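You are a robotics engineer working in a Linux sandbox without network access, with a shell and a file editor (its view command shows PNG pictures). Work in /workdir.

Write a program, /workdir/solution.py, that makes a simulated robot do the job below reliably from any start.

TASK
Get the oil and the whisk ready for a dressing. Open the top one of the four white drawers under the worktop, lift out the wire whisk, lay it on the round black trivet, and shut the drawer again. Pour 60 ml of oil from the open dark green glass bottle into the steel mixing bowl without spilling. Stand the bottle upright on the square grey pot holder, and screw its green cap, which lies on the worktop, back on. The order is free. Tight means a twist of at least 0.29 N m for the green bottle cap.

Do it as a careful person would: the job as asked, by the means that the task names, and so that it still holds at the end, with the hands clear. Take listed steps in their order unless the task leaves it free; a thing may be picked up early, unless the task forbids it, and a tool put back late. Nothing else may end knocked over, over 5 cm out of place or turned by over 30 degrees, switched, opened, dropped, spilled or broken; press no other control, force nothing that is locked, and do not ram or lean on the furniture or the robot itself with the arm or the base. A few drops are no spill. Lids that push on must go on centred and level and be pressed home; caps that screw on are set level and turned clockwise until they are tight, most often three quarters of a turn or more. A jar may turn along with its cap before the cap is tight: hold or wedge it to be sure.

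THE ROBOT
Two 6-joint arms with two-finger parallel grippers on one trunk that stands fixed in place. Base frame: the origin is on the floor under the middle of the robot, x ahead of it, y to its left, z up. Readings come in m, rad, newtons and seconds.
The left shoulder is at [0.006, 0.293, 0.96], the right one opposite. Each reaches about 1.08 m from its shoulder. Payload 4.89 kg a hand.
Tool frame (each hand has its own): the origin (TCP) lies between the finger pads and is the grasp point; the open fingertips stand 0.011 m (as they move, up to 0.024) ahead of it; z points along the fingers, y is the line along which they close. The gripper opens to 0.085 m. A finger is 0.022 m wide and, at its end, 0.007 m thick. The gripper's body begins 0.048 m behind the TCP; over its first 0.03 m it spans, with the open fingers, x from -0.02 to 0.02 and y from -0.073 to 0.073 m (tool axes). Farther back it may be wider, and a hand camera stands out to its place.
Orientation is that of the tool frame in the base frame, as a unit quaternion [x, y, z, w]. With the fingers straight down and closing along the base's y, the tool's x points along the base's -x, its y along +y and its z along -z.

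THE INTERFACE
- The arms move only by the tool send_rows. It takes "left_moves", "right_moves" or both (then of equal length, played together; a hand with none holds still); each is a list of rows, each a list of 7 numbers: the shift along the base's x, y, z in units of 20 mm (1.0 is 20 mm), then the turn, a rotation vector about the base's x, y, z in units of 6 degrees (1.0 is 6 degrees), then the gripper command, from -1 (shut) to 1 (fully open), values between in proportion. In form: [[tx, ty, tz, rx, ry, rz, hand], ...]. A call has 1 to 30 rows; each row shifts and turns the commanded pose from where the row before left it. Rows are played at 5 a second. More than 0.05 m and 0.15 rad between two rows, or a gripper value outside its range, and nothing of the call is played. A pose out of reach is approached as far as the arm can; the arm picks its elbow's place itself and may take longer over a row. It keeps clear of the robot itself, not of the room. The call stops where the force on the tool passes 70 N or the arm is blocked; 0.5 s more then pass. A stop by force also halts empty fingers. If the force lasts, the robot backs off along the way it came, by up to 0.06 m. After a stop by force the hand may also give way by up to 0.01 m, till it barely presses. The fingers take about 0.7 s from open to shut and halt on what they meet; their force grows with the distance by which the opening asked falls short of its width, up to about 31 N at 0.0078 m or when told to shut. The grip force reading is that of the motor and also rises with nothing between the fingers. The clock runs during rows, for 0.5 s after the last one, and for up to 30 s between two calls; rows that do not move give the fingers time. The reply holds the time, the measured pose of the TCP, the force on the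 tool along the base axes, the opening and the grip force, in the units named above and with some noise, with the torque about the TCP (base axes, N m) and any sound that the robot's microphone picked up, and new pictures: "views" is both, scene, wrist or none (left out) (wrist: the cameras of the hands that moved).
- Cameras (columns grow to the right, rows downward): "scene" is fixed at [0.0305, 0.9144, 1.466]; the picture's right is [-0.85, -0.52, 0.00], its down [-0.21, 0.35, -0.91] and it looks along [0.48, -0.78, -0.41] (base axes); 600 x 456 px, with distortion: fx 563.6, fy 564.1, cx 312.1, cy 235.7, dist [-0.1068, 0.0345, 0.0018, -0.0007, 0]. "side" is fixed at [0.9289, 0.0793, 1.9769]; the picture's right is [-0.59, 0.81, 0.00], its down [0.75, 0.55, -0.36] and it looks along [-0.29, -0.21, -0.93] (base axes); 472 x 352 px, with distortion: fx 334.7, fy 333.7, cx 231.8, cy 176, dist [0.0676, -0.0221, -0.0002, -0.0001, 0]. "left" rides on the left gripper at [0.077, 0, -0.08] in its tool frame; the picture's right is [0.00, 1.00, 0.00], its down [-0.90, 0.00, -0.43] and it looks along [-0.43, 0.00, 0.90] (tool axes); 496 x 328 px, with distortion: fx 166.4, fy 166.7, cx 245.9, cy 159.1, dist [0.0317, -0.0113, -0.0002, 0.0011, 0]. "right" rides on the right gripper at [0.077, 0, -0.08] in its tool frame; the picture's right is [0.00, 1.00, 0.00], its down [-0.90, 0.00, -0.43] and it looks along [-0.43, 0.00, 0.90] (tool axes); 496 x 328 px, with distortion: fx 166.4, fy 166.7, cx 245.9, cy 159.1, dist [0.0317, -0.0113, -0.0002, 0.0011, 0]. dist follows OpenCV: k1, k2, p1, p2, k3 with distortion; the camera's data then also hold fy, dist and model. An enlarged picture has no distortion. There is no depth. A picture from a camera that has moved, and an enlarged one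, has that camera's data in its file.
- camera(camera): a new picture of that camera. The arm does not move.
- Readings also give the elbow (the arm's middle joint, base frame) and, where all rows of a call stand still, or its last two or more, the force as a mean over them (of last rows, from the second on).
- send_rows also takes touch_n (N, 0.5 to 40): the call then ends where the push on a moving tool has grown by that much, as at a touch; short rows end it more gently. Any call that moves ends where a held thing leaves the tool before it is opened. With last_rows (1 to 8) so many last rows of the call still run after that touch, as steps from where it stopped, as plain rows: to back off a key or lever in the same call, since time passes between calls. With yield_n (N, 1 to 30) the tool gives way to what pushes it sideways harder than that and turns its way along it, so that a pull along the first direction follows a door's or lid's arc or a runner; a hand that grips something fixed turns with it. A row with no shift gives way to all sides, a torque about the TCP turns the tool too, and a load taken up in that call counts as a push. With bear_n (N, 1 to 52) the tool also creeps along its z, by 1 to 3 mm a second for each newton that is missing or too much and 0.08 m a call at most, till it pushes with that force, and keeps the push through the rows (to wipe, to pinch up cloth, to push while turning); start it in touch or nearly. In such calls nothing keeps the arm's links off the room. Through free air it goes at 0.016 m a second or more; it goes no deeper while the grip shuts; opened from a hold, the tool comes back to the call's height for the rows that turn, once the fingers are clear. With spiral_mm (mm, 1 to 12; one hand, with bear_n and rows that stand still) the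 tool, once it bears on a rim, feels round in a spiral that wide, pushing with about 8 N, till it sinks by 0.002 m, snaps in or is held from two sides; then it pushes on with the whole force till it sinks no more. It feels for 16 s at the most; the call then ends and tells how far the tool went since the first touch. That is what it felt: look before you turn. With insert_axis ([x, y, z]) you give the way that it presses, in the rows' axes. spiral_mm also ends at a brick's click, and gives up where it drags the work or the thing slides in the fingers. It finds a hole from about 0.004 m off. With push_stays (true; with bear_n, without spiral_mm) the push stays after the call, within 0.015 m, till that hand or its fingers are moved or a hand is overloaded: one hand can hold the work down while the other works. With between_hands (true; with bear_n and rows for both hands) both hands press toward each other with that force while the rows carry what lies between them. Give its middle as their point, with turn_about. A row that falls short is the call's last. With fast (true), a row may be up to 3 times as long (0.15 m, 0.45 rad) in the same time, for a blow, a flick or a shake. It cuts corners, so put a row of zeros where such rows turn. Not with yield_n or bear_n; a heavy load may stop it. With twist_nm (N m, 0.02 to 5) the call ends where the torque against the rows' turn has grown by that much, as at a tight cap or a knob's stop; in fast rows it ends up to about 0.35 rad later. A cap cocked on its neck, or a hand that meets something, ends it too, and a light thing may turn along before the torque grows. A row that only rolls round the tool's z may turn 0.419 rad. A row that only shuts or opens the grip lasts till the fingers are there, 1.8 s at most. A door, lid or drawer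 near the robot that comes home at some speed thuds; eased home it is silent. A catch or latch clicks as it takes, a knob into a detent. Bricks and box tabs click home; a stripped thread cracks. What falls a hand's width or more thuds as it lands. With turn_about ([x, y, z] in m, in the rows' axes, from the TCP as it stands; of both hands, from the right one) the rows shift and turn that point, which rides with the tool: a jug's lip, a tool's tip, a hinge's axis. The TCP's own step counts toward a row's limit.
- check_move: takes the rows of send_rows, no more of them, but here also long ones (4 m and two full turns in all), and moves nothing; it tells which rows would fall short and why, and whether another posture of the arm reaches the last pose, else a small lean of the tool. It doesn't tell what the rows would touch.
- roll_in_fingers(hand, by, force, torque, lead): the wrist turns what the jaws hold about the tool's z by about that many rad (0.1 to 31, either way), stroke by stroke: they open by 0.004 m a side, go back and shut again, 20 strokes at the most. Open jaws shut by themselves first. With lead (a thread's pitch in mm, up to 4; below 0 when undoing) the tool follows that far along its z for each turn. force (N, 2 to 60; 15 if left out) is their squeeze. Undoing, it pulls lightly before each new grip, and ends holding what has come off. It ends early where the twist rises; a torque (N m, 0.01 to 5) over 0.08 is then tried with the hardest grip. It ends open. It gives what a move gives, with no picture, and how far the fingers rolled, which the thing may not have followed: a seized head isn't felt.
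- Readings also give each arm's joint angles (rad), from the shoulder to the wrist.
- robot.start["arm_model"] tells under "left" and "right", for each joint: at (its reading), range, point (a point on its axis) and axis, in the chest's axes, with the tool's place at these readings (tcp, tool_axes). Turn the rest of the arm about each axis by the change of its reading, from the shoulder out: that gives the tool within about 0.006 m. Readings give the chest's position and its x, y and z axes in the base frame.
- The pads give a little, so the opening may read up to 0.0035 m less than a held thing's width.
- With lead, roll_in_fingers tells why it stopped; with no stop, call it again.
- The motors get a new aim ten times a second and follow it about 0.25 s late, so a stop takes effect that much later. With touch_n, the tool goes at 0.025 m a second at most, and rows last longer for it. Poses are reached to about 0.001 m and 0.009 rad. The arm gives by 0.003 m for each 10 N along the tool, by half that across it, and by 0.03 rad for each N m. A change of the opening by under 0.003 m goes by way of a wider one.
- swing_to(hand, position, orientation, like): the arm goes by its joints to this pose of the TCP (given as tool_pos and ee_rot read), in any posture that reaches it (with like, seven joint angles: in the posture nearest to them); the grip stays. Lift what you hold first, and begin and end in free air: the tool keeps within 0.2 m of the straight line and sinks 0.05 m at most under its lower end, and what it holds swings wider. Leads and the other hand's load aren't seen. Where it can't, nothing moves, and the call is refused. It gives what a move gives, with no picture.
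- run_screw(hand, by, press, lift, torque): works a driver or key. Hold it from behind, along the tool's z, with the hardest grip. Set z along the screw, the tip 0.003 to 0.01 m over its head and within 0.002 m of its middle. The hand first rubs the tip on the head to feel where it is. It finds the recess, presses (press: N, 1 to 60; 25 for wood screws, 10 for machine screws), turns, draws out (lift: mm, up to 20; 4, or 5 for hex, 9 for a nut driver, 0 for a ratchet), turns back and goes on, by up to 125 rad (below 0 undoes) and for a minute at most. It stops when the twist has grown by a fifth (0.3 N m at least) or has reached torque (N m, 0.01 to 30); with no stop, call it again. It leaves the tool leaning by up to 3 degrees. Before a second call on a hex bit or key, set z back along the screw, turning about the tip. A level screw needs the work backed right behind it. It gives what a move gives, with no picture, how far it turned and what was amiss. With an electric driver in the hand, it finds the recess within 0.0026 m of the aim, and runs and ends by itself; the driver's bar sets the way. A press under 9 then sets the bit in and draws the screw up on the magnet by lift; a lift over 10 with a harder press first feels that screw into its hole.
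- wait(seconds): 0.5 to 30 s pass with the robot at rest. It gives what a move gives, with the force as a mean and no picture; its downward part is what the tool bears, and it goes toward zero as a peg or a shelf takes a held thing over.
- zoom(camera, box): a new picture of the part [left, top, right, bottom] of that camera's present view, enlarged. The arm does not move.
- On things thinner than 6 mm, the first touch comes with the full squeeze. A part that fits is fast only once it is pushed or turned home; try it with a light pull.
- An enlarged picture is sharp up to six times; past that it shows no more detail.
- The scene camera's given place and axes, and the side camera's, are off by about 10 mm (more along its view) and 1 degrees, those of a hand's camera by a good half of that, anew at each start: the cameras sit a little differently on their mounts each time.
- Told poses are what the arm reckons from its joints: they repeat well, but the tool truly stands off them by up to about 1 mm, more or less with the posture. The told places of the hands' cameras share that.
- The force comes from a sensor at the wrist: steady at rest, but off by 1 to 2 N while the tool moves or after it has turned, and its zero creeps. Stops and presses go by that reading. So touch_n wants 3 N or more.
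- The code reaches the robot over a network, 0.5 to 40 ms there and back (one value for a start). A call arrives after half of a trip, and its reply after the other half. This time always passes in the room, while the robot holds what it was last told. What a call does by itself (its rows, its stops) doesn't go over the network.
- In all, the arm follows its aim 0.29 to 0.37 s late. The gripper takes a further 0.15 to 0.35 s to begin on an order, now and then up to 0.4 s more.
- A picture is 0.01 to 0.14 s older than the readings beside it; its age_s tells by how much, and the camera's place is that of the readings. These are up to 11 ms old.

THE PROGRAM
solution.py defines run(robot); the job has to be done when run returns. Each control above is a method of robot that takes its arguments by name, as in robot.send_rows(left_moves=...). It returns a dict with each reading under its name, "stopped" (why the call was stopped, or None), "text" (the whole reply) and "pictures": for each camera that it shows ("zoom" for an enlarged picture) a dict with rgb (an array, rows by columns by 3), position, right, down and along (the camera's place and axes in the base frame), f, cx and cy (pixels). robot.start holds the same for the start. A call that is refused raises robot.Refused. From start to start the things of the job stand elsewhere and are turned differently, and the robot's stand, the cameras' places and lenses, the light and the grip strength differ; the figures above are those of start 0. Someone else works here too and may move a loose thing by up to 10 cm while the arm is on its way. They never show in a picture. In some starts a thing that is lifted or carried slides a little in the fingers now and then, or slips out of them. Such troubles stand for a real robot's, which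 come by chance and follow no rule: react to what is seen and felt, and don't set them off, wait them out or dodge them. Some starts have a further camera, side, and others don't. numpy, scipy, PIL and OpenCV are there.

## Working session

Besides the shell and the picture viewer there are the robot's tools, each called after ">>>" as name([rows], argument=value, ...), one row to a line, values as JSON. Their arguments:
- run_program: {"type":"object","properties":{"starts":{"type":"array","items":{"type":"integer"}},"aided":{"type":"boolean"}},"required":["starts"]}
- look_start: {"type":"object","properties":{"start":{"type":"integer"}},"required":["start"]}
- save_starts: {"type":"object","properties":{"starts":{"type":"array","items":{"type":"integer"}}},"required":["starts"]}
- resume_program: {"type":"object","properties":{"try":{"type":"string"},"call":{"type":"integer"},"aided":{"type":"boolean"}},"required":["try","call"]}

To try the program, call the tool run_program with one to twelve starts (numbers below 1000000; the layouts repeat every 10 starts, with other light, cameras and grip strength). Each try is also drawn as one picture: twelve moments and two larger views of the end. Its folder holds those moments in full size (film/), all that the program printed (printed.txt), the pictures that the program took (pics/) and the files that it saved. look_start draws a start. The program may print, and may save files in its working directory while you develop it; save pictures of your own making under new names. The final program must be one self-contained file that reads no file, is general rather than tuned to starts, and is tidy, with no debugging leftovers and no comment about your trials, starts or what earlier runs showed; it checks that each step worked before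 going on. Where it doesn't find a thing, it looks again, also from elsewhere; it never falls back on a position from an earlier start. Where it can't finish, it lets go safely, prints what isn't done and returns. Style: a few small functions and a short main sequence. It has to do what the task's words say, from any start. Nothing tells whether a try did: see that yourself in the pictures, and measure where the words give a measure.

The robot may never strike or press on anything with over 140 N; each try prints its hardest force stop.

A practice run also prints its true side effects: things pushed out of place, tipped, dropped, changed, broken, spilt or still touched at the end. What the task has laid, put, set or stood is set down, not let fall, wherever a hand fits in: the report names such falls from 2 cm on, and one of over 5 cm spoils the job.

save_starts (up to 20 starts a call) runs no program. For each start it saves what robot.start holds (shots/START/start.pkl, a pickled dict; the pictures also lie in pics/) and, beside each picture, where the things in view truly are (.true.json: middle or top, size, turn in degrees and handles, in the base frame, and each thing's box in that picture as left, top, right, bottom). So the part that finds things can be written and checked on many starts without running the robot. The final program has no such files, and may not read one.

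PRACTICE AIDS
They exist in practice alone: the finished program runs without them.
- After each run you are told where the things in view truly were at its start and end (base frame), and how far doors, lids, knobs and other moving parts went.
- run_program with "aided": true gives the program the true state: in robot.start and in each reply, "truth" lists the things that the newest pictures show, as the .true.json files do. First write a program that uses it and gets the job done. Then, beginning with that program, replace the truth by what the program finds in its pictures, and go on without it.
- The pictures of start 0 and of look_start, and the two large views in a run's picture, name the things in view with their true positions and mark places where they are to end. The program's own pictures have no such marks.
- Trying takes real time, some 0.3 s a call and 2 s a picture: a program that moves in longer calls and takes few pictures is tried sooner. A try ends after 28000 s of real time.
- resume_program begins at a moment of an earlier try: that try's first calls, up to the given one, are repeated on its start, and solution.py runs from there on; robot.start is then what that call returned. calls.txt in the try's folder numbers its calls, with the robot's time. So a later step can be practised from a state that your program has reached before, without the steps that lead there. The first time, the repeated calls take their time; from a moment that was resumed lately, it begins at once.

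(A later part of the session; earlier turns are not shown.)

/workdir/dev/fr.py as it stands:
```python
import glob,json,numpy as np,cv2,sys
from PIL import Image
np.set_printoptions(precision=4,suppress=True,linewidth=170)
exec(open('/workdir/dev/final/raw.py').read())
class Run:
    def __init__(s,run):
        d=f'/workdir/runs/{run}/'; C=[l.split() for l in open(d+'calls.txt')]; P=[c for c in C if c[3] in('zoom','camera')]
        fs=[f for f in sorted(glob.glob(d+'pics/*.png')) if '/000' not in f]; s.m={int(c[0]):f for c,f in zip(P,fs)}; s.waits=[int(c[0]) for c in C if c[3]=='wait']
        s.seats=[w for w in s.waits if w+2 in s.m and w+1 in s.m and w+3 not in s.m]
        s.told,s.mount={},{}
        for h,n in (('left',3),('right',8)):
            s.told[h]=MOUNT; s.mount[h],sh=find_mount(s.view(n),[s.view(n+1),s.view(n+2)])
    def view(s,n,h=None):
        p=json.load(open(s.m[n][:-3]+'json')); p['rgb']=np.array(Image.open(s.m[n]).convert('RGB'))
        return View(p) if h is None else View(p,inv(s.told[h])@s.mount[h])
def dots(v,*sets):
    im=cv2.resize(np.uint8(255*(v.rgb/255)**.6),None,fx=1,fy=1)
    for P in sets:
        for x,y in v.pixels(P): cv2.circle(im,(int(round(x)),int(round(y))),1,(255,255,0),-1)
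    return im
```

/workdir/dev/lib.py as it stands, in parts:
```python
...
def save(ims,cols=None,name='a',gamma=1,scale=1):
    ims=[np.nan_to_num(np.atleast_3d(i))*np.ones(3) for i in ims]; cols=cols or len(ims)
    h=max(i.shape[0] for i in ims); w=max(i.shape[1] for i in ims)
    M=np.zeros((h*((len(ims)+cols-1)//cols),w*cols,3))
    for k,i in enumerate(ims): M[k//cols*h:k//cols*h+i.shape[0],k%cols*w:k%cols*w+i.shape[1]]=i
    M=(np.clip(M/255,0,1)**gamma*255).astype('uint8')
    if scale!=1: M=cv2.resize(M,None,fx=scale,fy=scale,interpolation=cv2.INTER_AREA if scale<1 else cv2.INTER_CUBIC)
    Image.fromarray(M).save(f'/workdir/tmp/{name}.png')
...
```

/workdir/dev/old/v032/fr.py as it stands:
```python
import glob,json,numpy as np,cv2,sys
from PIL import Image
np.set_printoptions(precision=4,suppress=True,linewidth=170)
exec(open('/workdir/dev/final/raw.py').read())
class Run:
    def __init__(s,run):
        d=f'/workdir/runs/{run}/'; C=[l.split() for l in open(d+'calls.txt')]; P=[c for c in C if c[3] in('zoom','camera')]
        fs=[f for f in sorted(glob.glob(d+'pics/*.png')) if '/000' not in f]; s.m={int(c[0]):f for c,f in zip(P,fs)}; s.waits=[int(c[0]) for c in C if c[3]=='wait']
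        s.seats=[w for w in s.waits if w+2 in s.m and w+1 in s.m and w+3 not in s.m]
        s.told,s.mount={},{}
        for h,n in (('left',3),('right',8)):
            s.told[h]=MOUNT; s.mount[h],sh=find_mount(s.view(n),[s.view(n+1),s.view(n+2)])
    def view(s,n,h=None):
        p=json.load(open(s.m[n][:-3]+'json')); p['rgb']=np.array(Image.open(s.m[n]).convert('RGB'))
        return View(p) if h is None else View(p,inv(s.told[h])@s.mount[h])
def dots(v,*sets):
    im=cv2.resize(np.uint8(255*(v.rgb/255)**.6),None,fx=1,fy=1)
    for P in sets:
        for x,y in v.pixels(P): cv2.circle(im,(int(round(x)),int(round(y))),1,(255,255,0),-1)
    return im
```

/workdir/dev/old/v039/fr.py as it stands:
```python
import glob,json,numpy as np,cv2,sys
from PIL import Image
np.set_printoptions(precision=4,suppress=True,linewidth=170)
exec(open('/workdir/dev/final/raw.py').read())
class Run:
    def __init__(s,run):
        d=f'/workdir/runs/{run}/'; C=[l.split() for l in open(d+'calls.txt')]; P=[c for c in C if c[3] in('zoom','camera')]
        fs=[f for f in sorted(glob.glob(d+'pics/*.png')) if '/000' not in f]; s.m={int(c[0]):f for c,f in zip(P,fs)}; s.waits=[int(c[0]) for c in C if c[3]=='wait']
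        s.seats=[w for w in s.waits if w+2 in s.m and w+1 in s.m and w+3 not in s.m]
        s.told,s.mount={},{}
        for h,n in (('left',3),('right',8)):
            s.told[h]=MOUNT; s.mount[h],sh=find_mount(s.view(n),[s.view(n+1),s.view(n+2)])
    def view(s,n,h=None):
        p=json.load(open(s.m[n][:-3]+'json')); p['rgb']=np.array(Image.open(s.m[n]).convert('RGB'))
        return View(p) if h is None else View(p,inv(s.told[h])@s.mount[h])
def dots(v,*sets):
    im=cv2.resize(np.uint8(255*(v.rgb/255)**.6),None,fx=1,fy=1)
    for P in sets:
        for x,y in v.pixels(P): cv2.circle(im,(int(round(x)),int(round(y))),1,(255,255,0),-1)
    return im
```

```bash
cd /workdir/dev; cat cap.py | grep -v "^ *log("
```

```text
# ---- Step: the cap ---------------------------------------------------------------------------------------------------

CAP_BALLS = np.array([[0, 0, 0.011, 0.018]])
CAP_GRIPS = {pitch: np.array([pinch(0.012 * UP, 0, azimuth, np.radians(pitch)) for azimuth in AZIMUTHS])
             for pitch in (90, 80, 70, 62, 56, 50)}
# Grips all round the cap that shut on its sides or on its ends.
TURNING_GRIPS = [pose(0.011 * UP, turn([1, 0, 0], roll)) @ backed(tool_pose([0, 0, 0], 0, pitch), 0.02)
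                 for roll in np.radians([0, 90, 180, 270]) for pitch in AZIMUTHS]
SPINS = np.array([standing(0, 0, yaw, 0) for yaw in AZIMUTHS])
ON_BACK = pose(0.022 * UP, turn([0, 1, 0], np.pi))
CAP_RIMS, MOUTH_RIMS = solid((0.01645, 0), (0.01615, 0.0219)), solid((0.0136, 0), (0.0106, 0))
TIGHT = 0.5  # N m


def cap_picks(cell, B):
    """For each arm and pitch of the hand, the best grip on the cap, with the bottle standing at B."""
    picks, C = [], cell.places[CAP]
    for arm, (pitch, grips) in product(cell.arms, CAP_GRIPS.items()):
        options = dict(ignore=["cap", "pot holder", "worktop", "bottle"], extra=BOTTLE.columns(B),
                       other=arm.other.resting, load=NO_LOAD, opening=0.055)
        eases = np.minimum(arm.eases(C @ grips, **options), arm.eases(moved(C, 0.06 * UP) @ grips, **options))
        tips = np.array([placed(C @ grip, [[0, -0.032, 0.02], [0, 0.032, 0.02]]) for grip in grips])
        costs = 100 * np.maximum(0, 0.005 - distance_to(cell.obstacles["pot holder"][0], tips).min(1))
        scores = [merit(ease, 0.03, cost) for ease, cost in zip(eases, costs)]
        picks += ranked((score, arm, pitch, grip) for score, grip in zip(scores, grips))[:1]
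    return picks


def cap_plans(B, picks):
    """Ways for one hand to pick the cap and turn it, from an azimuth by a sweep, while the other holds the bottle."""
    for (score, arm, pitch, pick), grip in product(picks, BODY_GRIPS):
        helper, way_in, empty = arm.other, [level_back(B @ grip, 0.075), B @ grip], dict(load=NO_LOAD, opening=OPEN)
        steady = helper.ease(way_in, ignore=["bottle", "pot holder", "cap"], other=arm.resting, **empty)
        if steady > 0.003:
            overs = [pose(B[:3, 3] + (BOTTLE_HEIGHT + z) * UP) @ CAP_GRIPS[pitch] for z in (-0.022, 0.035)]
            options = dict(ignore=["bottle"], other=helper.swept(way_in, **empty), load=NO_LOAD, opening=0.05)
            eases = np.min([arm.eases(poses, **options) for poses in overs], 0)
            for k, count in product(range(len(AZIMUTHS)), (4, 6, 9, 12)):
                ease = min(steady, eases[k - np.arange(count + 1)].min())
                cost = 100 / pitch - 0.5 * np.log(count)
                yield score ** 0.5 * merit(ease, 0.025, cost), arm, pick, grip, AZIMUTHS[k], AZIMUTHS[count]


def take_cap(cell, arm, grip, cap=CAP):
    arm.go(moved(cell.places[cap] @ grip, 0.06 * UP))
    cell.confirm(cap)
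    G, arm.opening, arm.hold = cell.places[cap] @ grip, 0.055, grip
    widths = np.ptp(cap.corners @ grip[:3, 1]) + np.array([-0.0035, 0.0035])
    arm.seize("cap", [moved(G, 0.035 * UP), G], widths, [moved(G, 0.05 * UP)], carried(grip, CAP_BALLS))


def hollowness(views, C):
    """Above zero if the end of the cap that is its top in this pose shows open, below zero if it shows closed."""
    rim, inside = (placed(C, ring(radius, 0.0217)) for radius in (0.0148, 0.009))
    facing = [view for view in views if unit(view.eye - C[:3, 3]) @ C[:3, 2] > 0.25]
    shades = [np.median(view.sample(rim, view.light) - view.sample(inside, view.light)) for view in facing]
    return np.nansum(np.subtract(shades, 0.25))


def comforts(holds, poses):
    """For each arm and grip, how comfortably, from 0 to 1, it takes the cap from or brings it to each pose."""
    options = dict(ignore=["cap", "pot holder", "clutter"], opening=0.055)
    eases = [[arm.eases(pose(z * UP) @ poses @ grip, **options) for arm, grip in holds] for z in (0, 0.06)]
    return np.tanh(np.maximum(np.min(eases, 0) - 0.006, 0) / 0.004)


def turn_cap_over(cell, cap, lies):
    """Stand the cap, which lies in any of these poses, where it first was; or lay it so that further grips can."""
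    holds, ends = list(product(cell.arms, TURNING_GRIPS)), cell.first_places[CAP] @ np.vstack([SPINS, SPINS @ ON_SIDE])
    taken, brought = comforts(holds, cell.places[cap] @ lies), comforts(holds, ends)
    worths = np.repeat([1.0, 0.0], len(SPINS))
    for _ in range(3):
        worths = np.maximum(worths, 0.2 * np.max(brought * np.max(brought * worths, 1, keepdims=True), 0))
    options = ((first.max() * last.max(), *hold, lies[first.argmax()], ends[last.argmax()])
               for hold, first, last in zip(holds, taken, brought * worths))
    arm, grip, lie, end = best(options, "turn the cap over")
    take_cap(cell, arm, lie @ grip, cap)
    arm.hoist(moved(end @ grip, 0.04 * UP))
    arm.set_down(end @ grip)
    arm.let_go()
    cell.put(CAP, cell.first_places[CAP])
    arm.park()


def right_cap(cell):
    """Find the cap; if it lies on its side or its back, turn it over till its open end is down."""
    for _ in range(6):
        if not cell.seek(CAP, cell.free):
            cell.obstacles.pop("cap", None)
            cell.put(CAP, cell.locate(LYING_CAP))
        C = cell.places[CAP]
        views, feet = cell.views(CAP, C), cell.around(C, 0.02, 0.005)
        flat, lying = (sum(cap.find([view], cell.front, feet)[0] for view in views) for cap in (CAP, LYING_CAP))
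        if lying > 1.25 * flat:
            _, place = cell.spot(LYING_CAP, C)
            cell.put(LYING_CAP, place)
            lie = min(ON_SIDE, standing(0, 0, np.pi, 0) @ ON_SIDE, key=lambda lie: hollowness(views, place @ lie))
            turn_cap_over(cell, LYING_CAP, [lie])
        elif hollowness(views, C) > 0:
            turn_cap_over(cell, CAP, SPINS @ ON_BACK)
        else:
            return
    raise Trouble("the cap doesn't come to stand")


def see_cap_and_mouth(cell, arm):
    """The middle of the held cap's lower edge, its lean between the fingers, and the middle of the bottle's mouth."""
    cell.call("wait", seconds=0.5)
    cap, mouth = (arm.pose @ inv(arm.hold))[:3, 3], cell.places[BOTTLE][:3, 3] + BOTTLE_HEIGHT * UP
    region = solid((0.028, -0.005), (0.028, 0.025))
    cap_view, mouth_view = (arm.look(point + region, blanked=False) for point in (cap, mouth))
    cap, _ = find_circles(cap_view, cap, CAP_RIMS, (0.008, 0.008, 0.007))
    leaning = ((*find_circles(cap_view, cap, CAP_RIMS @ turn(arm.pose[:3, 1], -lean), [0.003] * 3), lean)
               for lean in np.radians(range(-16, 17, 4)))
    cap, cap_fit, lean = max(leaning, key=itemgetter(1))
    mouth, mouth_fit = find_circles(mouth_view, mouth, MOUTH_RIMS, (0.014, 0.014, 0))
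    if min(cap_fit, mouth_fit) < 0.45:
        raise Trouble("the cap and the bottle's mouth don't show clearly")
    return cap, lean, mouth


def lower_cap(arm, on_rim, feel=False):
    """Lower the cap till it touches, and feel round for the neck if asked to; tell whether it went over the neck."""
    over = lambda: (on_rim - arm.pose)[2, 3] > 0.01
    for height in (0.01, 0.006):
        arm.move(moved(on_rim, height * UP), speed=0.04)
    arm.move(moved(on_rim, -0.02 * UP), speed=0.008, touch_n=4)
    if feel and not over():
        rows = {arm.hand + "_moves": [arm.row()] * 5}
        arm.cell.call("send_rows", **rows, bear_n=8, spiral_mm=5, insert_axis=[0, 0, -1])
    return over()


def seat_cap(cell, arm):
    """Set the cap level over the neck; give a point on its axis.

    If it bears on the rim, the height at which it does tells how far off the aim was along the line of sight.
    """
    cap, lean, mouth = see_cap_and_mouth(cell, arm)
    sight, in_hand = (cap + mouth) / 2 - arm.lens().eye, placed(inv(arm.pose), cap)
    on_rim = moved(turned(arm.pose, cap, arm.pose[:3, 1], -lean), mouth - cap)
    if not lower_cap(arm, on_rim):
        rise = np.clip((arm.pose - on_rim)[2, 3] + 0.0004, -0.0025, 0.0025)
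        aims = [moved(on_rim, rise * sight / sight[2] + by * unit(sight * [1, 1, 0])) for by in (0, 0.004, -0.004)]
        if not any(lower_cap(arm, aim, feel=True) for aim in aims):
            arm.move(moved(on_rim, 0.035 * UP), speed=0.04)
            raise Trouble("the cap doesn't go over the neck")
    arm.origin = []
    return placed(arm.pose, in_hand)


def screw_cap(arm, axis, sweep):
    """Turn the cap clockwise, stroke by stroke, till the twist stops two strokes running; give the whole turn."""
    seat, angle, total, stopped = arm.pose, 0.0, 0.0, False
    helix = lambda a, b: [moved(turned(seat, axis, UP, -t), -0.0007 * t * UP) for t in np.linspace(a, b, 12)]
    while total < 4 * np.pi:
        arm.grip(0.05)
        arm.move(*helix(angle, 0), speed=0.24)
        arm.grip(0)
        again, parts = stopped, np.linspace(0, sweep, int(sweep / 0.5) + 2)
        speed = 0.04 if again else 0.1
        stopped = any(arm.follow(helix(a, b), speed, twist_nm=TIGHT) for a, b in zip(parts, parts[1:]))
        angle = -difference(seat, arm.pose)[1][2]
        total += max(angle, 0.05)
        if stopped and again and angle < 0.3:
            return total
    raise Trouble("the cap doesn't tighten")


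def cap_bottle(cell):
    """Stand the bottle on the pot holder, hold it there with one hand and screw the cap on with the other."""
    stand_bottle(cell)
    right_cap(cell)
    B = cell.places[BOTTLE]
    arm, pick, grip, azimuth, sweep = best(cap_plans(B, cap_picks(cell, B)), "screw the cap on")
    take_cap(cell, arm, pick)
    arm.hoist(pose(B[:3, 3] + (BOTTLE_HEIGHT + 0.035) * UP, turn(UP, azimuth - yaw_of(pick))) @ pick)
    arm.other.seize("bottle", reach_bottle(cell, arm.other, grip), BODY_WIDTHS)
    axis = seat_cap(cell, arm)
    total = screw_cap(arm, axis, sweep)
    for hand in (arm, arm.other):
        hand.let_go()
    cell.put(BOTTLE, cell.places[BOTTLE])
    for hand in (arm, arm.other):
        hand.park()
    if total < 4:
        raise Trouble("the cap stuck early")
```

```bash
cd /workdir/dev; sed -n '/^def find_whisk/,/^def shut_drawer/p' final/raw.py; awk '$1>230 && $1<400{printf "%s:%s:%s ",$1,$2,substr($4,1,4); if(NF>4){for(i=5;i<=NF;i++)printf "%s ",$i}}' ../runs/041_start192/calls.txt
```

```text
def find_whisk(view, F, floor):
    """How well the whisk shows on a floor, given as a fine grid, and its pose."""
    marks, found = whisk_marks(view, F, floor), []
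    offsets = grid(np.zeros(3), (F[:3, 0], -0.17, 0.17), (F[:3, 1], -0.17, 0.17), FINE)
    for yaw in np.radians(range(0, 360, 2)):
        radii = np.interp(offsets @ heading(yaw), *WHISK_PROFILE.T, left=-1, right=-1)
        inside = np.abs(offsets @ heading(yaw + np.pi / 2)) < radii
        around = cv2.dilate(np.uint8(inside), disc(16)) - inside
        scores = cv2.filter2D(marks, -1, inside / inside.sum() - around / around.sum(), borderType=cv2.BORDER_CONSTANT)
        found.append((scores.max(), pose(floor.reshape(-1, 3)[scores.argmax()], turn(UP, yaw))))
    return max(found, key=score_of)


# ---- An arm ----------------------------------------------------------------------------------------------------------


class Arm:
    """Moves, looks and grips. It notes what it holds and how, where that came from, and the way out of the grip."""

    def __init__(self, cell, hand):
        self.cell, self.hand, self.mount = cell, hand, MOUNT
        self.opening, self.spread, self.way_out = OPEN, OPEN, []
        self.held, self.hold, self.load, self.origin, self.vacated = None, None, NO_LOAD, [], []
        self.told_mount = inv(self.pose) @ View(cell.robot.start["pictures"][hand]).frame

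    def read(self, name):
        return np.array(self.cell.state[f"{self.hand}_{name}"])

    @property
    def joints(self):
        return np.delete(self.read("joint angles"), 2)

    @property
    def pose(self):
        return pose(self.read("tool_pos"), fk(self.hand, self.joints)[0][0, :3, :3])

    @property
    def other(self):
        return next(arm for arm in self.cell.arms if arm is not self)

    def balls(self, q, load=None, opening=None):
        """Centres, for each posture, and radii of balls that cover the arm, the hand and its load."""
        T, links = fk(self.hand, q)
        opening = max(self.opening, self.read("width")) if opening is None else opening
        tool = np.vstack([hand_balls(opening), self.load if load is None else load])
        centres = [np.linspace(links[:, a], links[:, b], n, axis=1) for a, b, n, _ in LINKS]
        centres.append(T[:, None, :3, 3] + np.einsum("nij,kj->nki", T[:, :3, :3], tool[:, :3]))
        return np.concatenate(centres, 1), np.concatenate([[r] * n for _, _, n, r in LINKS] + [tool[:, 3]])

    def swept(self, poses=None, **shape):
        """The same balls in one list, for the arm as it stands or for all of these poses."""
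        centres, radii = self.balls(self.joints if poses is None else ik(self.hand, poses), **shape)
        return centres.reshape(-1, 3), np.tile(radii, len(centres))

    def clearances(self, q, ignore=(), extra=(), other=None, **shape):
        """For each posture the gap to the room and to the other arm, as it stands or as the given balls."""
        centres, radii = self.balls(q, **shape)
        theirs, sizes = other or self.other.swept()
        obstacles = dict(self.cell.obstacles, extra=extra)
        gaps = [distance_to(part, centres) for name in obstacles if name not in ignore for part in obstacles[name]]
        gaps.append((cdist(centres.reshape(-1, 3), theirs) - sizes - 0.01).min(1).reshape(len(centres), -1))
        return np.min(gaps - radii, (0, 2))

    def eases(self, poses, **options):
        """How comfortably the arm takes each pose, in metres to spare; below zero where it can't."""
        q = ik(self.hand, poses)
        return np.nan_to_num(np.minimum(self.clearances(q, **options), 0.005 + 0.1 * leeway(q)), nan=-1.0)

    def ease(self, poses, **options):
        """The same for passing through them all."""
        q = ik(self.hand, poses)
        return self.eases(poses, **options).min() if np.abs(np.diff(q, axis=0, prepend=q[:1])).max() < 1.2 else -1.0

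    def row(self, shift=(0, 0, 0), spin=(0, 0, 0)):
        return np.r_[np.array(shift) / 0.02, np.degrees(spin) / 6, 2 * self.opening / OPEN - 1].tolist()

    def play(self, rows, **options):
        """Send the rows; tell whether the touch or twist that was asked for ended them."""
        for k in range(0, len(rows), 30):
            reply = self.cell.call("send_rows", **{self.hand + "_moves": rows[k:k + 30]}, **options)
            felt = "asked" in (reply["stopped"] or "")
            if self.held and self.read("width") < 0.003:
                lost, self.held, self.load, self.origin, self.way_out = self.held, None, NO_LOAD, [], []
                raise Trouble(f"the {lost} slipped out of the {self.hand} hand")
            if reply["stopped"] and not felt or "out of reach" in reply["text"]:
                raise Trouble(f"the {self.hand} arm fell short: {reply['stopped'] or 'out of reach'}")
            if felt:
                return True
        return False

    def follow(self, path, speed, **options):
        stops = paced(path, speed)
        return self.play([self.row(*difference(A, B)) for A, B in zip(stops, stops[1:])], **options)

    def move(self, *poses, speed=0.1, **options):
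        return self.follow(line(self.pose, *poses), speed, **options)

    def grip(self, opening):
        self.opening = opening
        self.play([self.row()])
        return float(self.read("width"))

    def routes(self, goal, upright=False, hoist=False):
        """Paths of poses to the goal that keep off the room and the other arm, the more direct ones first."""
        start, end = self.joints, ik(self.hand, goal)[0]
        if np.isnan(end).any():
            return
        first, last = self.clearances(np.array([start, end])) - 0.002
        rng = np.random.default_rng(0)
        for spread in np.linspace(0, 1, 400) if last > -0.01 else ():
            if upright:
                path = upright_path(self.hand, self.pose, goal, rng, spread)
            else:
                path = joint_path(self.hand, start, end, rng, spread)
            if hoist:
                path = hoisted(path, self.cell.front, rng, spread)
            q = ik(self.hand, path[1:])
            if np.abs(np.diff(q, axis=0, prepend=[start])).max() < 0.5:
                needed = np.minimum(first + 0.03 * np.abs(q - start).max(1), last + 0.03 * np.abs(q - end).max(1))
                if np.all(self.clearances(q) >= np.minimum(needed, 0.04 - 0.025 * spread)):
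                    yield [self.pose, *path[1:]]

    def go(self, *goals, upright=False):
        """Go to the first of the poses to which there is a clear way."""
        path = next((path for goal in goals[:6] for path in self.routes(goal, upright)), None)
        if not path:
            raise NoWay(f"the {self.hand} arm finds no clear way")
        return self.follow(path, 0.12 if self.held else 0.24)

    def hoist(self, goal):
        """Take a small thing up to the goal; if possible level, and by a short way that stays over the worktop."""
        path = next(chain(self.routes(goal, upright=True, hoist=True), self.routes(goal, hoist=True)), None)
        return self.follow(path, 0.12) if path else self.go(goal)

    def lookouts(self):
        """Poses, up and back, from which the camera overlooks the worktop."""
        at = mirrored(self.hand, pose([0.42, -0.3, 1.36]))[:3, 3]
        x, y, z = placed(self.cell.front, [0.2, 0.22, WORKTOP]) - at
        azimuth, pitch = np.arctan2(y, x), np.arctan2(-z, np.hypot(x, y))
        poses = [tool_pose(at, share * azimuth, pitch + 0.6 - 0.5 * share) for share in (1, 0.8, 0.5, 0)]
        return [T for T in poses if np.isfinite(ik(self.hand, T)).all()]

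    @property
    def resting(self):
        return self.swept(self.lookouts()[0], load=NO_LOAD)

    def park(self):
        self.go(*self.lookouts())
        if self.opening < OPEN:
            self.grip(OPEN)

    def viewpoints(self, points, distances, elevations, azimuths=range(-180, 180, 10), other=None, screens=None):
        """The best poses from which the points show past the other arm; early distances and elevations count more."""
        target, goals, costs, screens = np.mean(points, 0), [], [], screens or self.other.swept()
        choices = product(enumerate(distances), enumerate(np.radians(elevations)), np.radians(azimuths))
        for (i, distance), (j, elevation), azimuth in choices:
            T = tool_pose([0, 0, 0], azimuth, elevation + 0.14)
            sight = tool_pose([0, 0, 0], azimuth, elevation)[:3, 2]
            hidden = behind(target - distance * sight, points, *screens).mean()
            for roll in np.radians([0, -40, 40, -80, 80]):
                goals.append(turned(moved(T, target - distance * sight - T[:3, :3] @ CAMERA), target, sight, roll))
                costs.append(0.6 * (i + j) + 10 * hidden if hidden < 0.35 else np.nan)
        q = ik(self.hand, goals)
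        costs = costs + norm((q - self.joints) * [1, 1, 0.7, 0.5, 0.5, 0.4], axis=1)
        order = np.argsort(costs)[:np.isfinite(costs).sum()]
        return list(islice((goals[k] for k in order if self.clearances(q[k], other=other) > 0.03), 6))

    def picture(self, box=None):
        if box is None:
            picture = self.cell.call("camera", camera=self.hand)["pictures"][self.hand]
        else:
            picture = self.cell.call("zoom", camera=self.hand, box=[int(b) for b in box])["pictures"]["zoom"]
        return View(picture, inv(self.told_mount) @ self.mount)

    def lens(self):
        """The camera's model as it stands now, without a new picture."""
        view = View(self.cell.robot.start["pictures"][self.hand])
        view.frame = self.pose @ self.mount
        return view

    def screens(self):
        """Centres and radii of balls round what stands in the camera's way."""
        own, (centres, radii) = np.vstack([hand_balls(self.read("width"))[1:], self.load]), self.other.swept()
        return np.vstack([placed(self.pose, own[:, :3]), centres]), np.concatenate([own[:, 3], radii])

    def sees(self, points):
        lens = self.lens()
        return np.mean(lens.shows(points) & ~behind(lens.eye, points, *self.screens())) > 0.4

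    def look(self, points, blanked=True):
        """A picture enlarged on the points, with the arms blanked out."""
        lens = self.lens()
        size = np.array(lens.rgb.shape[1::-1])
        pixels = np.clip(lens.pixels(points).reshape(-1, 2), 0, size)
        half = size * max(np.max(np.ptp(pixels, axis=0) / size) / 2, 1 / 12)
        middle = np.clip((pixels.max(0) + pixels.min(0)) / 2, half, size - half)
        view = self.picture([*middle - half, *middle + half] if half[0] < 0.45 * size[0] else None)
        if blanked:
            view.blank(*self.screens(), norm(points - view.eye, axis=-1).mean())
        return view

    def seize(self, name, way_in, widths, lift=(), load=NO_LOAD):
        """Feel the way in, shut the fingers on a thing, check its width and lift it."""
        self.way_out, self.spread = [inv(way_in[-1]) @ T for T in way_in[-2::-1]], self.opening
        if self.move(*way_in, speed=0.025, touch_n=10) or not widths[0] < self.grip(0) < widths[1]:
            raise Trouble(f"the {self.hand} hand missed the {name}")
        self.held, self.load = name, load
        self.vacated = self.cell.obstacles.pop(name, [])
        if len(lift):
            self.origin = [way_in[-1], *lift]
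            self.move(*lift, speed=0.07)

    def set_down(self, goal):
        """Lower what is held towards the goal, and past it if need be, till it is borne."""
        if not self.move(goal, moved(goal, -0.05 * UP), speed=0.014, touch_n=5):
            raise Trouble(f"nothing bears the {self.held}")

    def let_go(self):
        """Open the fingers and draw back the way they came in."""
        if self.held:
            self.cell.obstacles.setdefault(self.held, self.vacated)
        way_out, self.held, self.load, self.origin, self.way_out = self.way_out, None, NO_LOAD, [], []
        if way_out:
            self.grip(self.spread)
            self.move(*[self.pose @ T for T in way_out])

    def put_back(self):
        """Return what is carried to where it was taken."""
        if self.origin:
            self.go(self.origin[-1], upright=True)
            self.move(*self.origin[:0:-1], speed=0.07)
            self.set_down(self.origin[0])
        self.let_go()
        self.park()


# ---- The room --------------------------------------------------------------------------------------------------------


class Cell:
    """The two arms and what is known of the room."""

    def __init__(self, robot):
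        self.robot, self.state = robot, dict(robot.start)
        self.arms = [Arm(self, "left"), Arm(self, "right")]
        self.front, self.places, self.first_places, self.drawn, self.poured = None, {}, {}, 0.0, 0.0
        self.poor_sight = []  # A point on a line of sight into the bowl that the next try is to shun.
        trunk = block(np.eye(4), [-0.15, -0.57, 0.72], [0.172, 0.57, 0.812])
        self.obstacles = {"robot": [trunk, column([-0.1, 0, 0], 0.04, 2), column([-0.1, 0, 1.45], 0.13, 1)],
                          "unseen": [block(np.eye(4), [0.35, -2, 0], [2, 2, 1.18])]}

    def call(self, control, **arguments):
        reply = getattr(self.robot, control)(**arguments)
        self.state.update(reply)
        return reply

    @property
    def free(self):
        return [arm for arm in self.arms if not arm.held]

    def holder(self, name):
        return next((arm for arm in self.arms if arm.held == name), None)

    def furnish(self, F):
        """The furniture, and room for whatever stands on the back of the worktop."""
        self.front = F
        box = partial(block, F)
        self.obstacles.update(
            worktop=[box([0.012, -0.27, 0.83], [0.8, 1.2, WORKTOP - 0.012]),
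                     box([0.012, -0.27, 0.83], [0.03, 1.2, WORKTOP])],
            cupboards=[box([0.03, -0.27, 0], [0.8, 1.2, 0.69]), box([0.03, 0.25, 0], [0.8, 1.2, 0.86])],
            cooker=[box([0.1, -0.9, 0], [0.8, -0.28, 0.9]), box([0.25, -0.9, 0], [0.8, -0.3, 1])],
            walls=[box([0.8, -2, 0], [1, 2, 3]), box([-2, 1.17, 0], [1, 1.4, 3])],
            clutter=[box([0.3, -0.27, WORKTOP], [0.8, 1.2, 0.9]), box([0.3, -0.2, WORKTOP], [0.8, 0.04, 0.945]),
                     box([0.56, -0.27, WORKTOP], [0.8, 0.08, 1.06])])

    def draw(self, out):
        """Note how far out the drawer is."""
        self.drawn = out
        box = partial(block, self.front)
        sides = [box([0.03 - out, u - 0.01, 0.69], [0.1, u + 0.01, 0.815]) for u in (-0.22, 0.22)]
        self.obstacles["drawer"] = [box([0.03 - out, -0.25, 0.69], [0.06 - out, 0.25, 0.83]), *sides]
        self.obstacles["handle"] = [box([-0.007 - out, -0.1, 0.75], [0.03 - out, 0.1, 0.77])]

    def put(self, thing, place):
        self.places[thing], self.obstacles[thing.name] = place, thing.columns(place)
        self.first_places.setdefault(thing, place)

    def around(self, place, reach, step):
        return grid(place[:3, 3], (self.front[:3, 0], -reach, reach), (self.front[:3, 1], -reach, reach), step)

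    def views(self, thing, near):
        """Pictures of the surroundings of a thing's place, by the free hands that see it from where they are."""
        region = self.around(near, 0.11, 0.11)[..., None, :] + thing.corners
        return [arm.look(region) for arm in self.free if arm.sees(placed(near, thing.corners))]

    def spot(self, thing, near):
        """How well a thing shows near a place, and its pose."""
        views = self.views(thing, near)
        if not views:
            return 0.0, near
        quality, place = thing.find(views, self.front, self.around(near, 0.11, 0.005))
        raised = thing in (BOTTLE, CAP, LYING_CAP) and HOLDER in self.places and on_pad(place, self.places[HOLDER])
        level = standing(*place[:2, 3], z=WORKTOP + raised * HOLDER_HEIGHT)
        if np.isclose(place[2, 3], level[2, 3]):
            return quality, place
        return thing.find(views, self.front, self.around(level, 0.04, 0.005))

    def glance(self, thing):
        """A thing's pose, near where it was or else anywhere it may have got to; or None."""
        last = self.places.get(thing)
        found = [(0.2, None) if last is None else max((0.12, None), self.spot(thing, last), key=score_of)]
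        if (last is None or found[0][0] < 0.25) and self.free:
            guesses = thing.guesses([arm.look(worktop_grid(self.front)) for arm in self.free], self.front)
            if thing.name in self.obstacles:
                guesses = [guess for guess in guesses if norm((guess - last)[:2, 3]) < 0.25]
            others = [self.spot(thing, guess) for guess in guesses]
            found += [other for other in others if other[0] > 0.2]
        return max(found, key=score_of)[1]

    def seek(self, thing, scouts, trust=0.0):
        """Look for a thing from where the hands are, else send the scouts to other places; tell whether it showed.

        If it hasn't moved, only the trusted share of a change in its turn is taken over.
        """
        last, place = self.places.get(thing), self.glance(thing)
        anywhere = [self.front @ standing(0.2, u) for u in (0.2, 0.55, -0.05)]
        targets = [last] if thing.name in self.obstacles else anywhere
        for elevations, target, arm in product(((50, 40), (65, 75)), targets, scouts):
            if place is None and (goals := arm.viewpoints(placed(target, thing.corners), (0.5, 0.6, 0.7), elevations)):
                with suppress(NoWay):
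                    arm.go(*goals)
                place = self.glance(thing)
                arm.park()
        if place is not None:
            if thing.name in self.obstacles and norm((place - last)[:2, 3]) < 0.015:
                change = (yaw_of(inv(last) @ place) + thing.symmetry / 2) % thing.symmetry - thing.symmetry / 2
                place = pose(place[:3, 3], turn(UP, yaw_of(last) + trust * change))
            self.put(thing, place)
        return place is not None

    def locate(self, thing):
        if not self.seek(thing, self.free):
            raise Trouble(f"the {thing.name} isn't to be seen")
        return self.places[thing]

    def confirm(self, thing, scouts=(), within=0.015):
        """Look again just before acting, as a plan holds only if the thing has stayed; tell whether it showed."""
        last, seen = self.places[thing], self.seek(thing, scouts, 0.5)
        if norm((self.places[thing] - last)[:2, 3]) > within:
            raise Trouble(f"the {thing.name} isn't where it was")
        return seen


def ranked(options):
    """The options whose score, the first of their items, is above zero, the best first."""
    return sorted((option for option in options if option[0] > 0), key=score_of, reverse=True)


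def weighed(options, worth, count):
    """So many of the best options that are worth something for the step after, scored with that worth too."""
    rescored = ((score * max(0, worth(*rest)), *rest) for score, *rest in ranked(options))
    return list(islice(filter(score_of, rescored), count))


def best(options, what):
    """The rest of the option with the highest score, if that is above zero."""
    score, *rest = max(options, key=score_of, default=[0])
    if score <= 0:
        raise Trouble(f"no arm can {what}")
    return rest


def merit(ease, enough, cost=0.0):
    """A plan's score: none without room to spare, and less for a cost."""
    return (min(ease, enough) - 0.003) * np.exp(-cost)


# ---- Step: the first look round --------------------------------------------------------------------------------------


def calibrate(arm):
    """Find the camera's mount with the fingers against the wall."""
    for azimuth, pitch in ((0.3, 0.87), (-0.2, 0.75), (0.7, 0.65)):
        arm.go(mirrored(arm.hand, tool_pose([0.42, -0.3, 1.38], azimuth, pitch)))
        arm.cell.call("wait", seconds=0.5)
        whole = arm.picture()
        height, width = whole.rgb.shape[:2]
        halves = [arm.picture([left, height / 2, left + width / 2, height]) for left in (0, width / 2)]
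        mount, share = find_mount(whole, halves)
        if share > 0.85:
            arm.mount = mount
            return
    raise Trouble(f"the {arm.hand} camera doesn't show its fingers clearly")


def find_counter(cell):
    """The frame of the cupboards' front, from where the hands are or else from other places."""
    for azimuth in (None, 0.8, -0.3):
        for arm in cell.arms if azimuth else ():
            arm.go(mirrored(arm.hand, tool_pose([0.36, -0.42, 1.38], azimuth, 0.95)))
        rough, length, arm = max(((*find_front(arm.picture()), arm) for arm in cell.arms), key=lambda f: f[1])
        view = arm.look(np.vstack(front_shape(rough)))
        if length > 0.4:
            values, _ = search([view], [-view.light], front_shape, rough, [0.01, 0.012, 0.03])
            values, share = fit([view], front_shape, values, [0.01, 0.01, 0.03])
            if share > 0.75:
                return standing(*values, z=0)
    raise Trouble("the drawers aren't to be seen")


def survey(cell):
    """Find the cameras' mounts, the cupboards and the things on the worktop."""
    for arm in cell.arms:
        calibrate(arm)
    cell.furnish(find_counter(cell))
    cell.draw(0.0)
    for arm in cell.arms:
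        arm.park()
    for thing in (HOLDER, BOTTLE, BOWL, TRIVET, CAP):
        cell.locate(thing)
    del cell.obstacles["unseen"]


# ---- Step: the drawer ------------------------------------------------------------------------------------------------

DRAWER_FLOOR = 0.729


def handle_pose(F, out, pitch, skew, side):
    G = tool_pose(placed(F, [-out, 0, HANDLE]), yaw_of(F), pitch)
    return backed(G @ pose([0, 0, 0], turn([1, 0, 0], skew) @ turn(UP, side * np.pi / 2)), 0.006)


def drawer_grips(F, start, end):
    """Costs, poses at both ends and openings: on the handle or, well out, on the top edge of the drawer's front."""
    pitches, skews = np.radians([20, 30, 40, 50]), np.radians(range(-45, 46, 15))
    for first, last, skew, side in product(pitches, pitches, skews, (-1, 1)):
        if (last - first) * (end - start) >= 0 and min(first, last) < 0.8:
            cost = 0.3 * (abs(skew) + abs(last - first))
            yield cost, handle_pose(F, start, first, skew, side), handle_pose(F, end, last, skew, side), 0.036
    for u, side in product((0, -0.1, 0.1, -0.16, 0.16), (-1, 1)) if min(start, end) > 0.15 else ():
        A, B = (F @ tool_pose([0.043 - out, u, 0.823], side * np.pi / 2, np.pi / 2) for out in (start, end))
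        yield 2 + abs(u), A, B, 0.06


def drawer_plans(cell, start, end):
    for arm, (cost, A, B, opening) in product(cell.free, drawer_grips(cell.front, start, end)):
        path = line(backed(A, 0.04), A, B, backed(B, 0.04), step=0.08)
        ease = arm.ease(path, ignore=["drawer", "handle"], opening=opening)
        yield merit(ease, 0.015, cost), arm, A, B, opening


def slide_drawer(cell, end):
    """Take the top drawer to so far out; the last of the way home goes by feel."""
    start, inwards = cell.drawn, cell.front[:3, 0]
    arm, A, B, arm.opening = best(drawer_plans(cell, start, end), "move the drawer")
    arm.go(backed(A, 0.04))
    try:
        stop = B if end else moved(B, -0.012 * inwards)
        arm.seize("drawer", [backed(A, 0.04), A], (0.006, arm.opening - 0.018), [stop])
        home = not end and arm.move(moved(B, 0.012 * inwards), speed=0.01, touch_n=18)
    finally:
        pulled = (backed(A, -0.006) - backed(arm.pose, -0.006))[:3, 3] @ inwards
        cell.draw(start if "drawer" in cell.obstacles else max(0.0, start + pulled))
        arm.let_go()
    arm.park()
    if abs(cell.drawn - end) > 0.008 or not (end or home):
        raise Trouble("the drawer didn't follow")


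def drawer_stops(cell):
    """How far out a hand can take the handle, and how far the trunk lets the drawer come."""
    corners = placed(cell.front, [[0.03, -0.25, 0.78], [0.03, 0.25, 0.78], [-0.01, -0.1, 0.78], [-0.01, 0.1, 0.78]])
    trunk, inwards = cell.obstacles["robot"][0], cell.front[:3, 0]
    outs = [out for out in np.arange(0.46, 0.15, -0.01) if distance_to(trunk, corners - out * inwards).min() > 0.012]
    for out in outs[::2]:
        if any(plan[0] > 0.004 for plan in drawer_plans(cell, 0, out)):
            return out, outs[0]
    raise Trouble("the drawer has no room to open")


def open_drawer(cell):
    for out in drawer_stops(cell):
        if out > cell.drawn + 0.03:
            slide_drawer(cell, out)


def shut_drawer(cell):
231:288.6:zoom 232:289.0:zoom 233:289.1:zoom 234:289.2:zoom 235:289.3:zoom 236:289.5:zoom 237:289.6:zoom 238:289.8:zoom 239:289.8:zoom 240:290.3:zoom 241:290.3:zoom 242:302.4:send 243:302.4:zoom 244:302.5:zoom 245:306.1:send 246:308.1:send 247:309.8:send 248:316.7:send 249:320.6:send 250:324.6:send 251:326.1:send 252:327.3:send 253:331.4:send 254:332.8:send 255:332.8:zoom 256:332.9:zoom 257:333.0:zoom 258:333.1:zoom 259:338.1:send 260:338.1:zoom 261:338.1:came 262:341.8:send 263:343.8:send 264:345.5:send 265:349.6:send 266:350.6:send 267:354.1:send 268:355.9:send 269:356.9:send 270:358.0:send 271:358.0:zoom 272:358.1:zoom 273:358.5:zoom 274:358.5:zoom 275:358.8:zoom 276:358.8:zoom 277:359.1:zoom 278:359.1:zoom 279:362.5:send 280:362.6:zoom 281:362.6:zoom 282:362.9:zoom 283:362.9:zoom 284:363.2:zoom 285:366.5:send 286:369.0:send 287:369.0:zoom 288:369.1:zoom 289:369.2:zoom 290:369.3:came 291:372.0:send 292:374.1:send 293:374.1:zoom 294:374.1:zoom 295:374.4:zoom 296:374.5:zoom 297:376.8:send 298:380.8:send 299:380.8:zoom 300:380.9:zoom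 301:381.1:zoom 302:381.1:zoom 303:385.2:send 304:389.1:send 305:389.1:zoom 306:389.1:zoom 307:389.4:zoom 308:389.4:zoom 309:389.7:zoom 310:389.8:zoom 311:393.5:send 312:395.6:send 313:395.6:zoom 314:395.7:zoom 315:395.9:zoom 316:395.9:zoom 317:398.4:send 318:401.9:send 319:401.9:zoom 320:401.9:zoom 321:402.2:zoom 322:402.2:zoom 323:402.5:zoom 324:406.0:send 325:409.3:send 326:409.3:zoom 327:409.4:zoom 328:409.6:zoom 329:409.6:zoom 330:413.1:send 331:416.0:send 332:416.1:zoom 333:416.1:zoom 334:416.3:zoom 335:416.4:zoom 336:416.6:zoom 337:416.7:zoom 338:419.7:send 339:422.6:send 340:422.7:zoom 341:422.7:zoom 342:423.0:zoom 343:423.0:came 344:426.1:send 345:426.1:zoom 346:426.1:zoom 347:426.9:zoom 348:426.9:zoom 349:430.4:send 350:430.5:zoom 351:430.5:zoom 352:431.2:zoom 353:431.2:zoom 354:431.5:zoom 355:431.6:zoom 356:435.2:send 357:438.6:send 358:438.6:zoom 359:438.6:zoom 360:439.0:zoom 361:439.0:zoom 362:441.8:send 363:443.9:send 364:443.9:zoom 365:444.0:zoom 366:444.8:zoom 367:444.9:zoom 368:447.2:send 369:451.9:send 370:452.0:zoom 371:452.0:zoom 372:452.6:zoom 373:452.6:zoom 374:456.8:send 375:460.5:send 376:460.5:zoom 377:460.5:zoom 378:461.3:zoom 379:461.3:zoom 380:461.6:zoom 381:465.4:send 382:467.5:send 383:467.5:zoom 384:467.5:zoom 385:468.0:zoom 386:468.0:zoom 387:470.3:send 388:474.7:send 389:474.7:zoom 390:474.8:zoom 391:475.4:zoom 392:475.5:zoom 393:475.8:zoom 394:475.8:zoom 395:480.5:send 396:483.9:send 397:484.0:zoom 398:484.0:zoom 399:484.7:zoom 
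```

```bash
cd /workdir/dev; cat > sheet.py <<'E'
from fr import *
r=Run(sys.argv[1]); ks=[int(k) for k in sys.argv[3:]]; n=int(sys.argv[2]); ims=[]
for k in ks:
    im=cv2.resize(np.uint8(255*(r.view(k).rgb/255)**.7),(420,278)); cv2.putText(im,str(k),(3,16),0,.6,(255,255,0),2); ims.append(im)
ims+=[ims[0]*0]*(-len(ims)%n); Image.fromarray(np.vstack([np.hstack(ims[i:i+n]) for i in range(0,len(ims),n)])).save('/tmp/s.png')
E
python3 sheet.py 041_start192 4 231 232 240 241 243 244 255 256 260 261 271 272; awk '$1>212 && $1<232{printf "%s:%s:%s ",$1,$2,substr($4,1,4)}' ../runs/041_start192/calls.txt; sed -n '/^def hoisted/,/^$/p' final/raw.py; sed -n '/^def shut_drawer/,/^# ---- Handling the bottle/p' final/raw.py;  sed -n '/^def whisk_marks/,/^$/p' final/raw.py
```

```text
213:264.8:zoom 214:265.3:zoom 215:265.3:zoom 216:265.5:zoom 217:265.5:zoom 218:270.7:send 219:270.7:zoom 220:270.8:zoom 221:274.2:send 222:275.6:send 223:277.3:send 224:280.1:send 225:281.1:send 226:284.6:send 227:286.4:send 228:287.5:send 229:288.5:send 230:288.5:zoom 231:288.6:zoom def hoisted(path, F, rng, spread):
    """The same turns of the tool, but rising first and then crossing over, by a detour that shuns the front edge."""
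    inwards, along, up = spread ** 0.5 * rng.normal(size=3) * [0.08, 0.08, 0.03]
    bulge = F[:3, :3] @ [max(-0.035, 0.06 - 0.08 * spread + inwards), along, up]
    first, last, shares = path[0][:3, 3], path[-1][:3, 3], np.linspace(0, 1, len(path))
    places = (first + (last - first) * [s ** 3, s ** 3, s * (2 - s)] + np.sin(np.pi * s) * bulge for s in shares)
    return np.array([pose(place, T[:3, :3]) for place, T in zip(places, path)])

def shut_drawer(cell):
    if not ranked(drawer_plans(cell, cell.drawn, 0)):
        slide_drawer(cell, drawer_stops(cell)[0] - 0.02)
    slide_drawer(cell, 0.0)


# ---- Step: the whisk -------------------------------------------------------------------------------------------------

WHISK_BALLS = np.array([[*whisk_axis(x), np.interp(x, *WHISK_PROFILE.T)] for x in np.linspace(-0.135, 0.12, 10)])


def pinch(point, floor, azimuth, pitch, lean=0.0):
    """A pose in which the fingertips shut on a point and stay just clear of the floor under it."""
    G = turned(tool_pose(point, azimuth, pitch), point, heading(azimuth), lean)
    lowest = placed(G, list(product((-0.009, 0.009), (-0.026, 0.026), [0.023])))[:, 2].min()
    return backed(G, (floor + 0.003 - lowest) / -G[2, 2])


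def carried(grip, balls):
    """Balls of a thing's frame in that of the tool, whose pose in the thing's frame is the grip."""
    return np.column_stack([placed(inv(grip), balls[:, :3]), balls[:, 3]])


def whisk_floors(cell):
    """Where the whisk may lie: in the drawer or, later, on the worktop above it."""
    depth = min(0.51, cell.drawn + 0.07)
    drawer = grid([-cell.drawn, 0, DRAWER_FLOOR], ([1, 0, 0], 0.06, depth), ([0, 1, 0], -0.21, 0.21), FINE)
    worktop = grid(WORKTOP * UP, ([1, 0, 0], 0.02, 0.32), ([0, 1, 0], -0.25, 0.3), FINE)
    return placed(cell.front, drawer), placed(cell.front, worktop)


def see_whisk(cell):
    """Look for the whisk from one place after another till it shows clearly."""
    found, ahead = [(0.42, None)], np.degrees(yaw_of(cell.front))
    for azimuths, floor in product((range(-40, 41, 10), range(-90, -19, 10), range(20, 91, 10)), whisk_floors(cell)):
        points = floor[::20, ::20].reshape(-1, 3)
        for arm in sorted(cell.free, key=lambda arm: norm(arm.pose[:3, 3] - points.mean(0))):
            if goals := arm.viewpoints(points, (0.5, 0.45, 0.4, 0.34), (65, 75, 55), ahead + azimuths):
                arm.go(*goals)
                found.append(find_whisk(arm.look(floor), cell.front, floor))
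                arm.park()
                break
        score, W = max(found, key=score_of)
        if score > 0.54:
            break
    if W is None:
        raise Trouble("the whisk isn't to be seen")
    return W


def way_up(cell, W):
    """The whisk's poses from where it lies to above the worktop, turned and drawn out from under it if need be."""
    if W[2, 3] > WORKTOP - 0.01:
        return [moved(W, 0.06 * UP)]
    for swing in np.radians([0, 20, -20, 40, -40, 60, -60]):
        V = W @ standing(0, 0, swing, 0.015)
        centres, radii = placed(inv(cell.front) @ V, WHISK_BALLS[:, :3])[:, :2], WHISK_BALLS[:, 3:]
        least = ([0.08 - cell.drawn, -0.195] - centres + radii).max(0)
        most = ([-0.015, 0.195] - centres - radii).min(0)
        if least[0] < most[0]:
            break
    V = moved(V, cell.front[:3, :2] @ np.clip(0, least, most))
    return [moved(W, 0.008 * UP), V, moved(V, (WORKTOP + 0.05 - V[2, 3]) * UP)]


def whisk_grips(cell, W):
    """By the handle where it can be reached, else by the wires."""
    costs = {-0.045: 0, -0.07: 0.2, -0.032: 0.3, -0.1: 0.6, 0.02: 1.5, 0.05: 1.7, 0.095: 2}
    pitches, lift = np.radians(range(60, 136, 15)), way_up(cell, W)
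    for (x, cost), azimuth, pitch, lean in product(costs.items(), (0, np.pi), pitches, (0, -0.2, 0.2, -0.4, 0.4)):
        grip = pinch(whisk_axis(x), 0, azimuth, pitch, lean)
        opening = min(OPEN, 2 * np.interp(x, *WHISK_PROFILE.T) + 0.024)
        path = [backed(W @ grip, 0.14), backed(W @ grip, 0.05), W @ grip, *lift @ grip]
        for arm in cell.free:
            ease = arm.ease(path, ignore=["whisk", "trivet"], opening=opening)
            yield merit(ease, 0.02, cost + 2 * abs(lean) + 0.5 * abs(pitch - 1.5)), arm, grip, opening


def whisk_beds(cell, arm, grip):
    """Ways to lay the whisk on the trivet, its heavy handle a little inward, off the pot holder and the edge."""
    for yaw in AZIMUTHS:
        W = standing(*cell.places[TRIVET][:2, 3], yaw, WORKTOP + TRIVET_HEIGHT) @ pose([0.015, 0, 0])
        path = [moved(W @ grip, 0.04 * UP), W @ grip, backed(W @ grip, 0.05)]
        ease = arm.ease(path, ignore=["whisk", "trivet", "pot holder"], load=carried(grip, WHISK_BALLS), opening=0.045)
        centres, radii = placed(W, WHISK_BALLS[:, :3]), WHISK_BALLS[:, 3]
        crowding = np.max([0.14 - norm(centres - cell.places[HOLDER][:3, 3], axis=1) + radii,
                           0.03 - placed(inv(cell.front), centres)[:, 0] + radii], initial=0)
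        yield merit(ease, 0.015, 20 * crowding + 0.05 * norm(difference(arm.pose, W @ grip)[1])), W


def take_whisk(cell):
    W = see_whisk(cell)
    laid = lambda arm, grip, _: min(0.003, max(map(score_of, whisk_beds(cell, arm, grip))))
    arm, grip, opening = best(weighed(whisk_grips(cell, W), laid, 40), "take the whisk")
    arm.go(backed(W @ grip, 0.14))
    arm.opening, arm.hold = opening, grip
    way_in = [backed(W @ grip, 0.05), W @ grip]
    arm.move(way_in[0])
    arm.seize("whisk", way_in, (0.005, opening - 0.008), way_up(cell, W) @ grip, carried(grip, WHISK_BALLS))
    return arm


def whisk_on_trivet(cell):
    """Whether the middle of the whisk shows well inside the trivet's edge."""
    top = moved(cell.places[TRIVET], TRIVET_HEIGHT * UP)
    floor = cell.around(top, 0.2, FINE)
    found = (find_whisk(arm.look(floor), cell.front, floor) for arm in cell.free)
    return any(score > 0.35 and norm((W - top)[:2, 3]) < 0.06 for score, W in found)


def move_whisk(cell):
    """Lift the whisk out, lay it on the trivet and see that it lies there."""
    for thing in (HOLDER, TRIVET):
        cell.seek(thing, cell.free)
    arm = cell.holder("whisk") or take_whisk(cell)
    W, = best(whisk_beds(cell, arm, arm.hold), "lay the whisk on the trivet")
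    arm.go(moved(W @ arm.hold, 0.04 * UP), upright=True)
    cell.confirm(TRIVET, cell.free, 0.025)
    arm.set_down(W @ arm.hold)
    arm.let_go()
    cell.obstacles["whisk"] = [block(W, [-0.145, -0.03, 0], [0.145, 0.03, 0.025]),
                               block(W, [0.03, -0.03, 0], [0.145, 0.03, 0.055])]
    arm.park()
    if not whisk_on_trivet(cell):
        raise Trouble("the whisk doesn't show on the trivet")


# ---- Handling the bottle ---------------------------------------------------------------------------------------------
def whisk_marks(view, F, floor):
    """How much each point of a floor looks like the whisk: light on the worktop, dark and lined in the drawer."""
    points = floor + 0.02 * UP
    light = view.sample(points, blur(view.light, 0.6))
    seen = np.isfinite(light)
    if floor[0, 0, 2] >= WORKTOP:
        marks = np.clip(view.sample(points, cv2.dilate(tints(view, F) @ [4, 0, -2], disc(3))) - 0.7, 0, 1)
    else:
        light = light[tuple(ndimage.distance_transform_edt(~seen, return_distances=False, return_indices=True))]
        lined = view.sample(points, blur(np.abs(blur(view.light, 0.7) - blur(view.light, 1.6)), 0.8))
        dark = cv2.morphologyEx(light, cv2.MORPH_BLACKHAT, disc(17))
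        marks = np.clip([dark / 0.15 - 0.3, (lined - 2 * np.nanmedian(lined)) / 0.02], 0, 1).mean(0)
    marks = cv2.morphologyEx(cv2.morphologyEx(np.nan_to_num(marks), cv2.MORPH_CLOSE, disc(8)), cv2.MORPH_OPEN, disc(8))
    return seen * (marks - 0.3)
```

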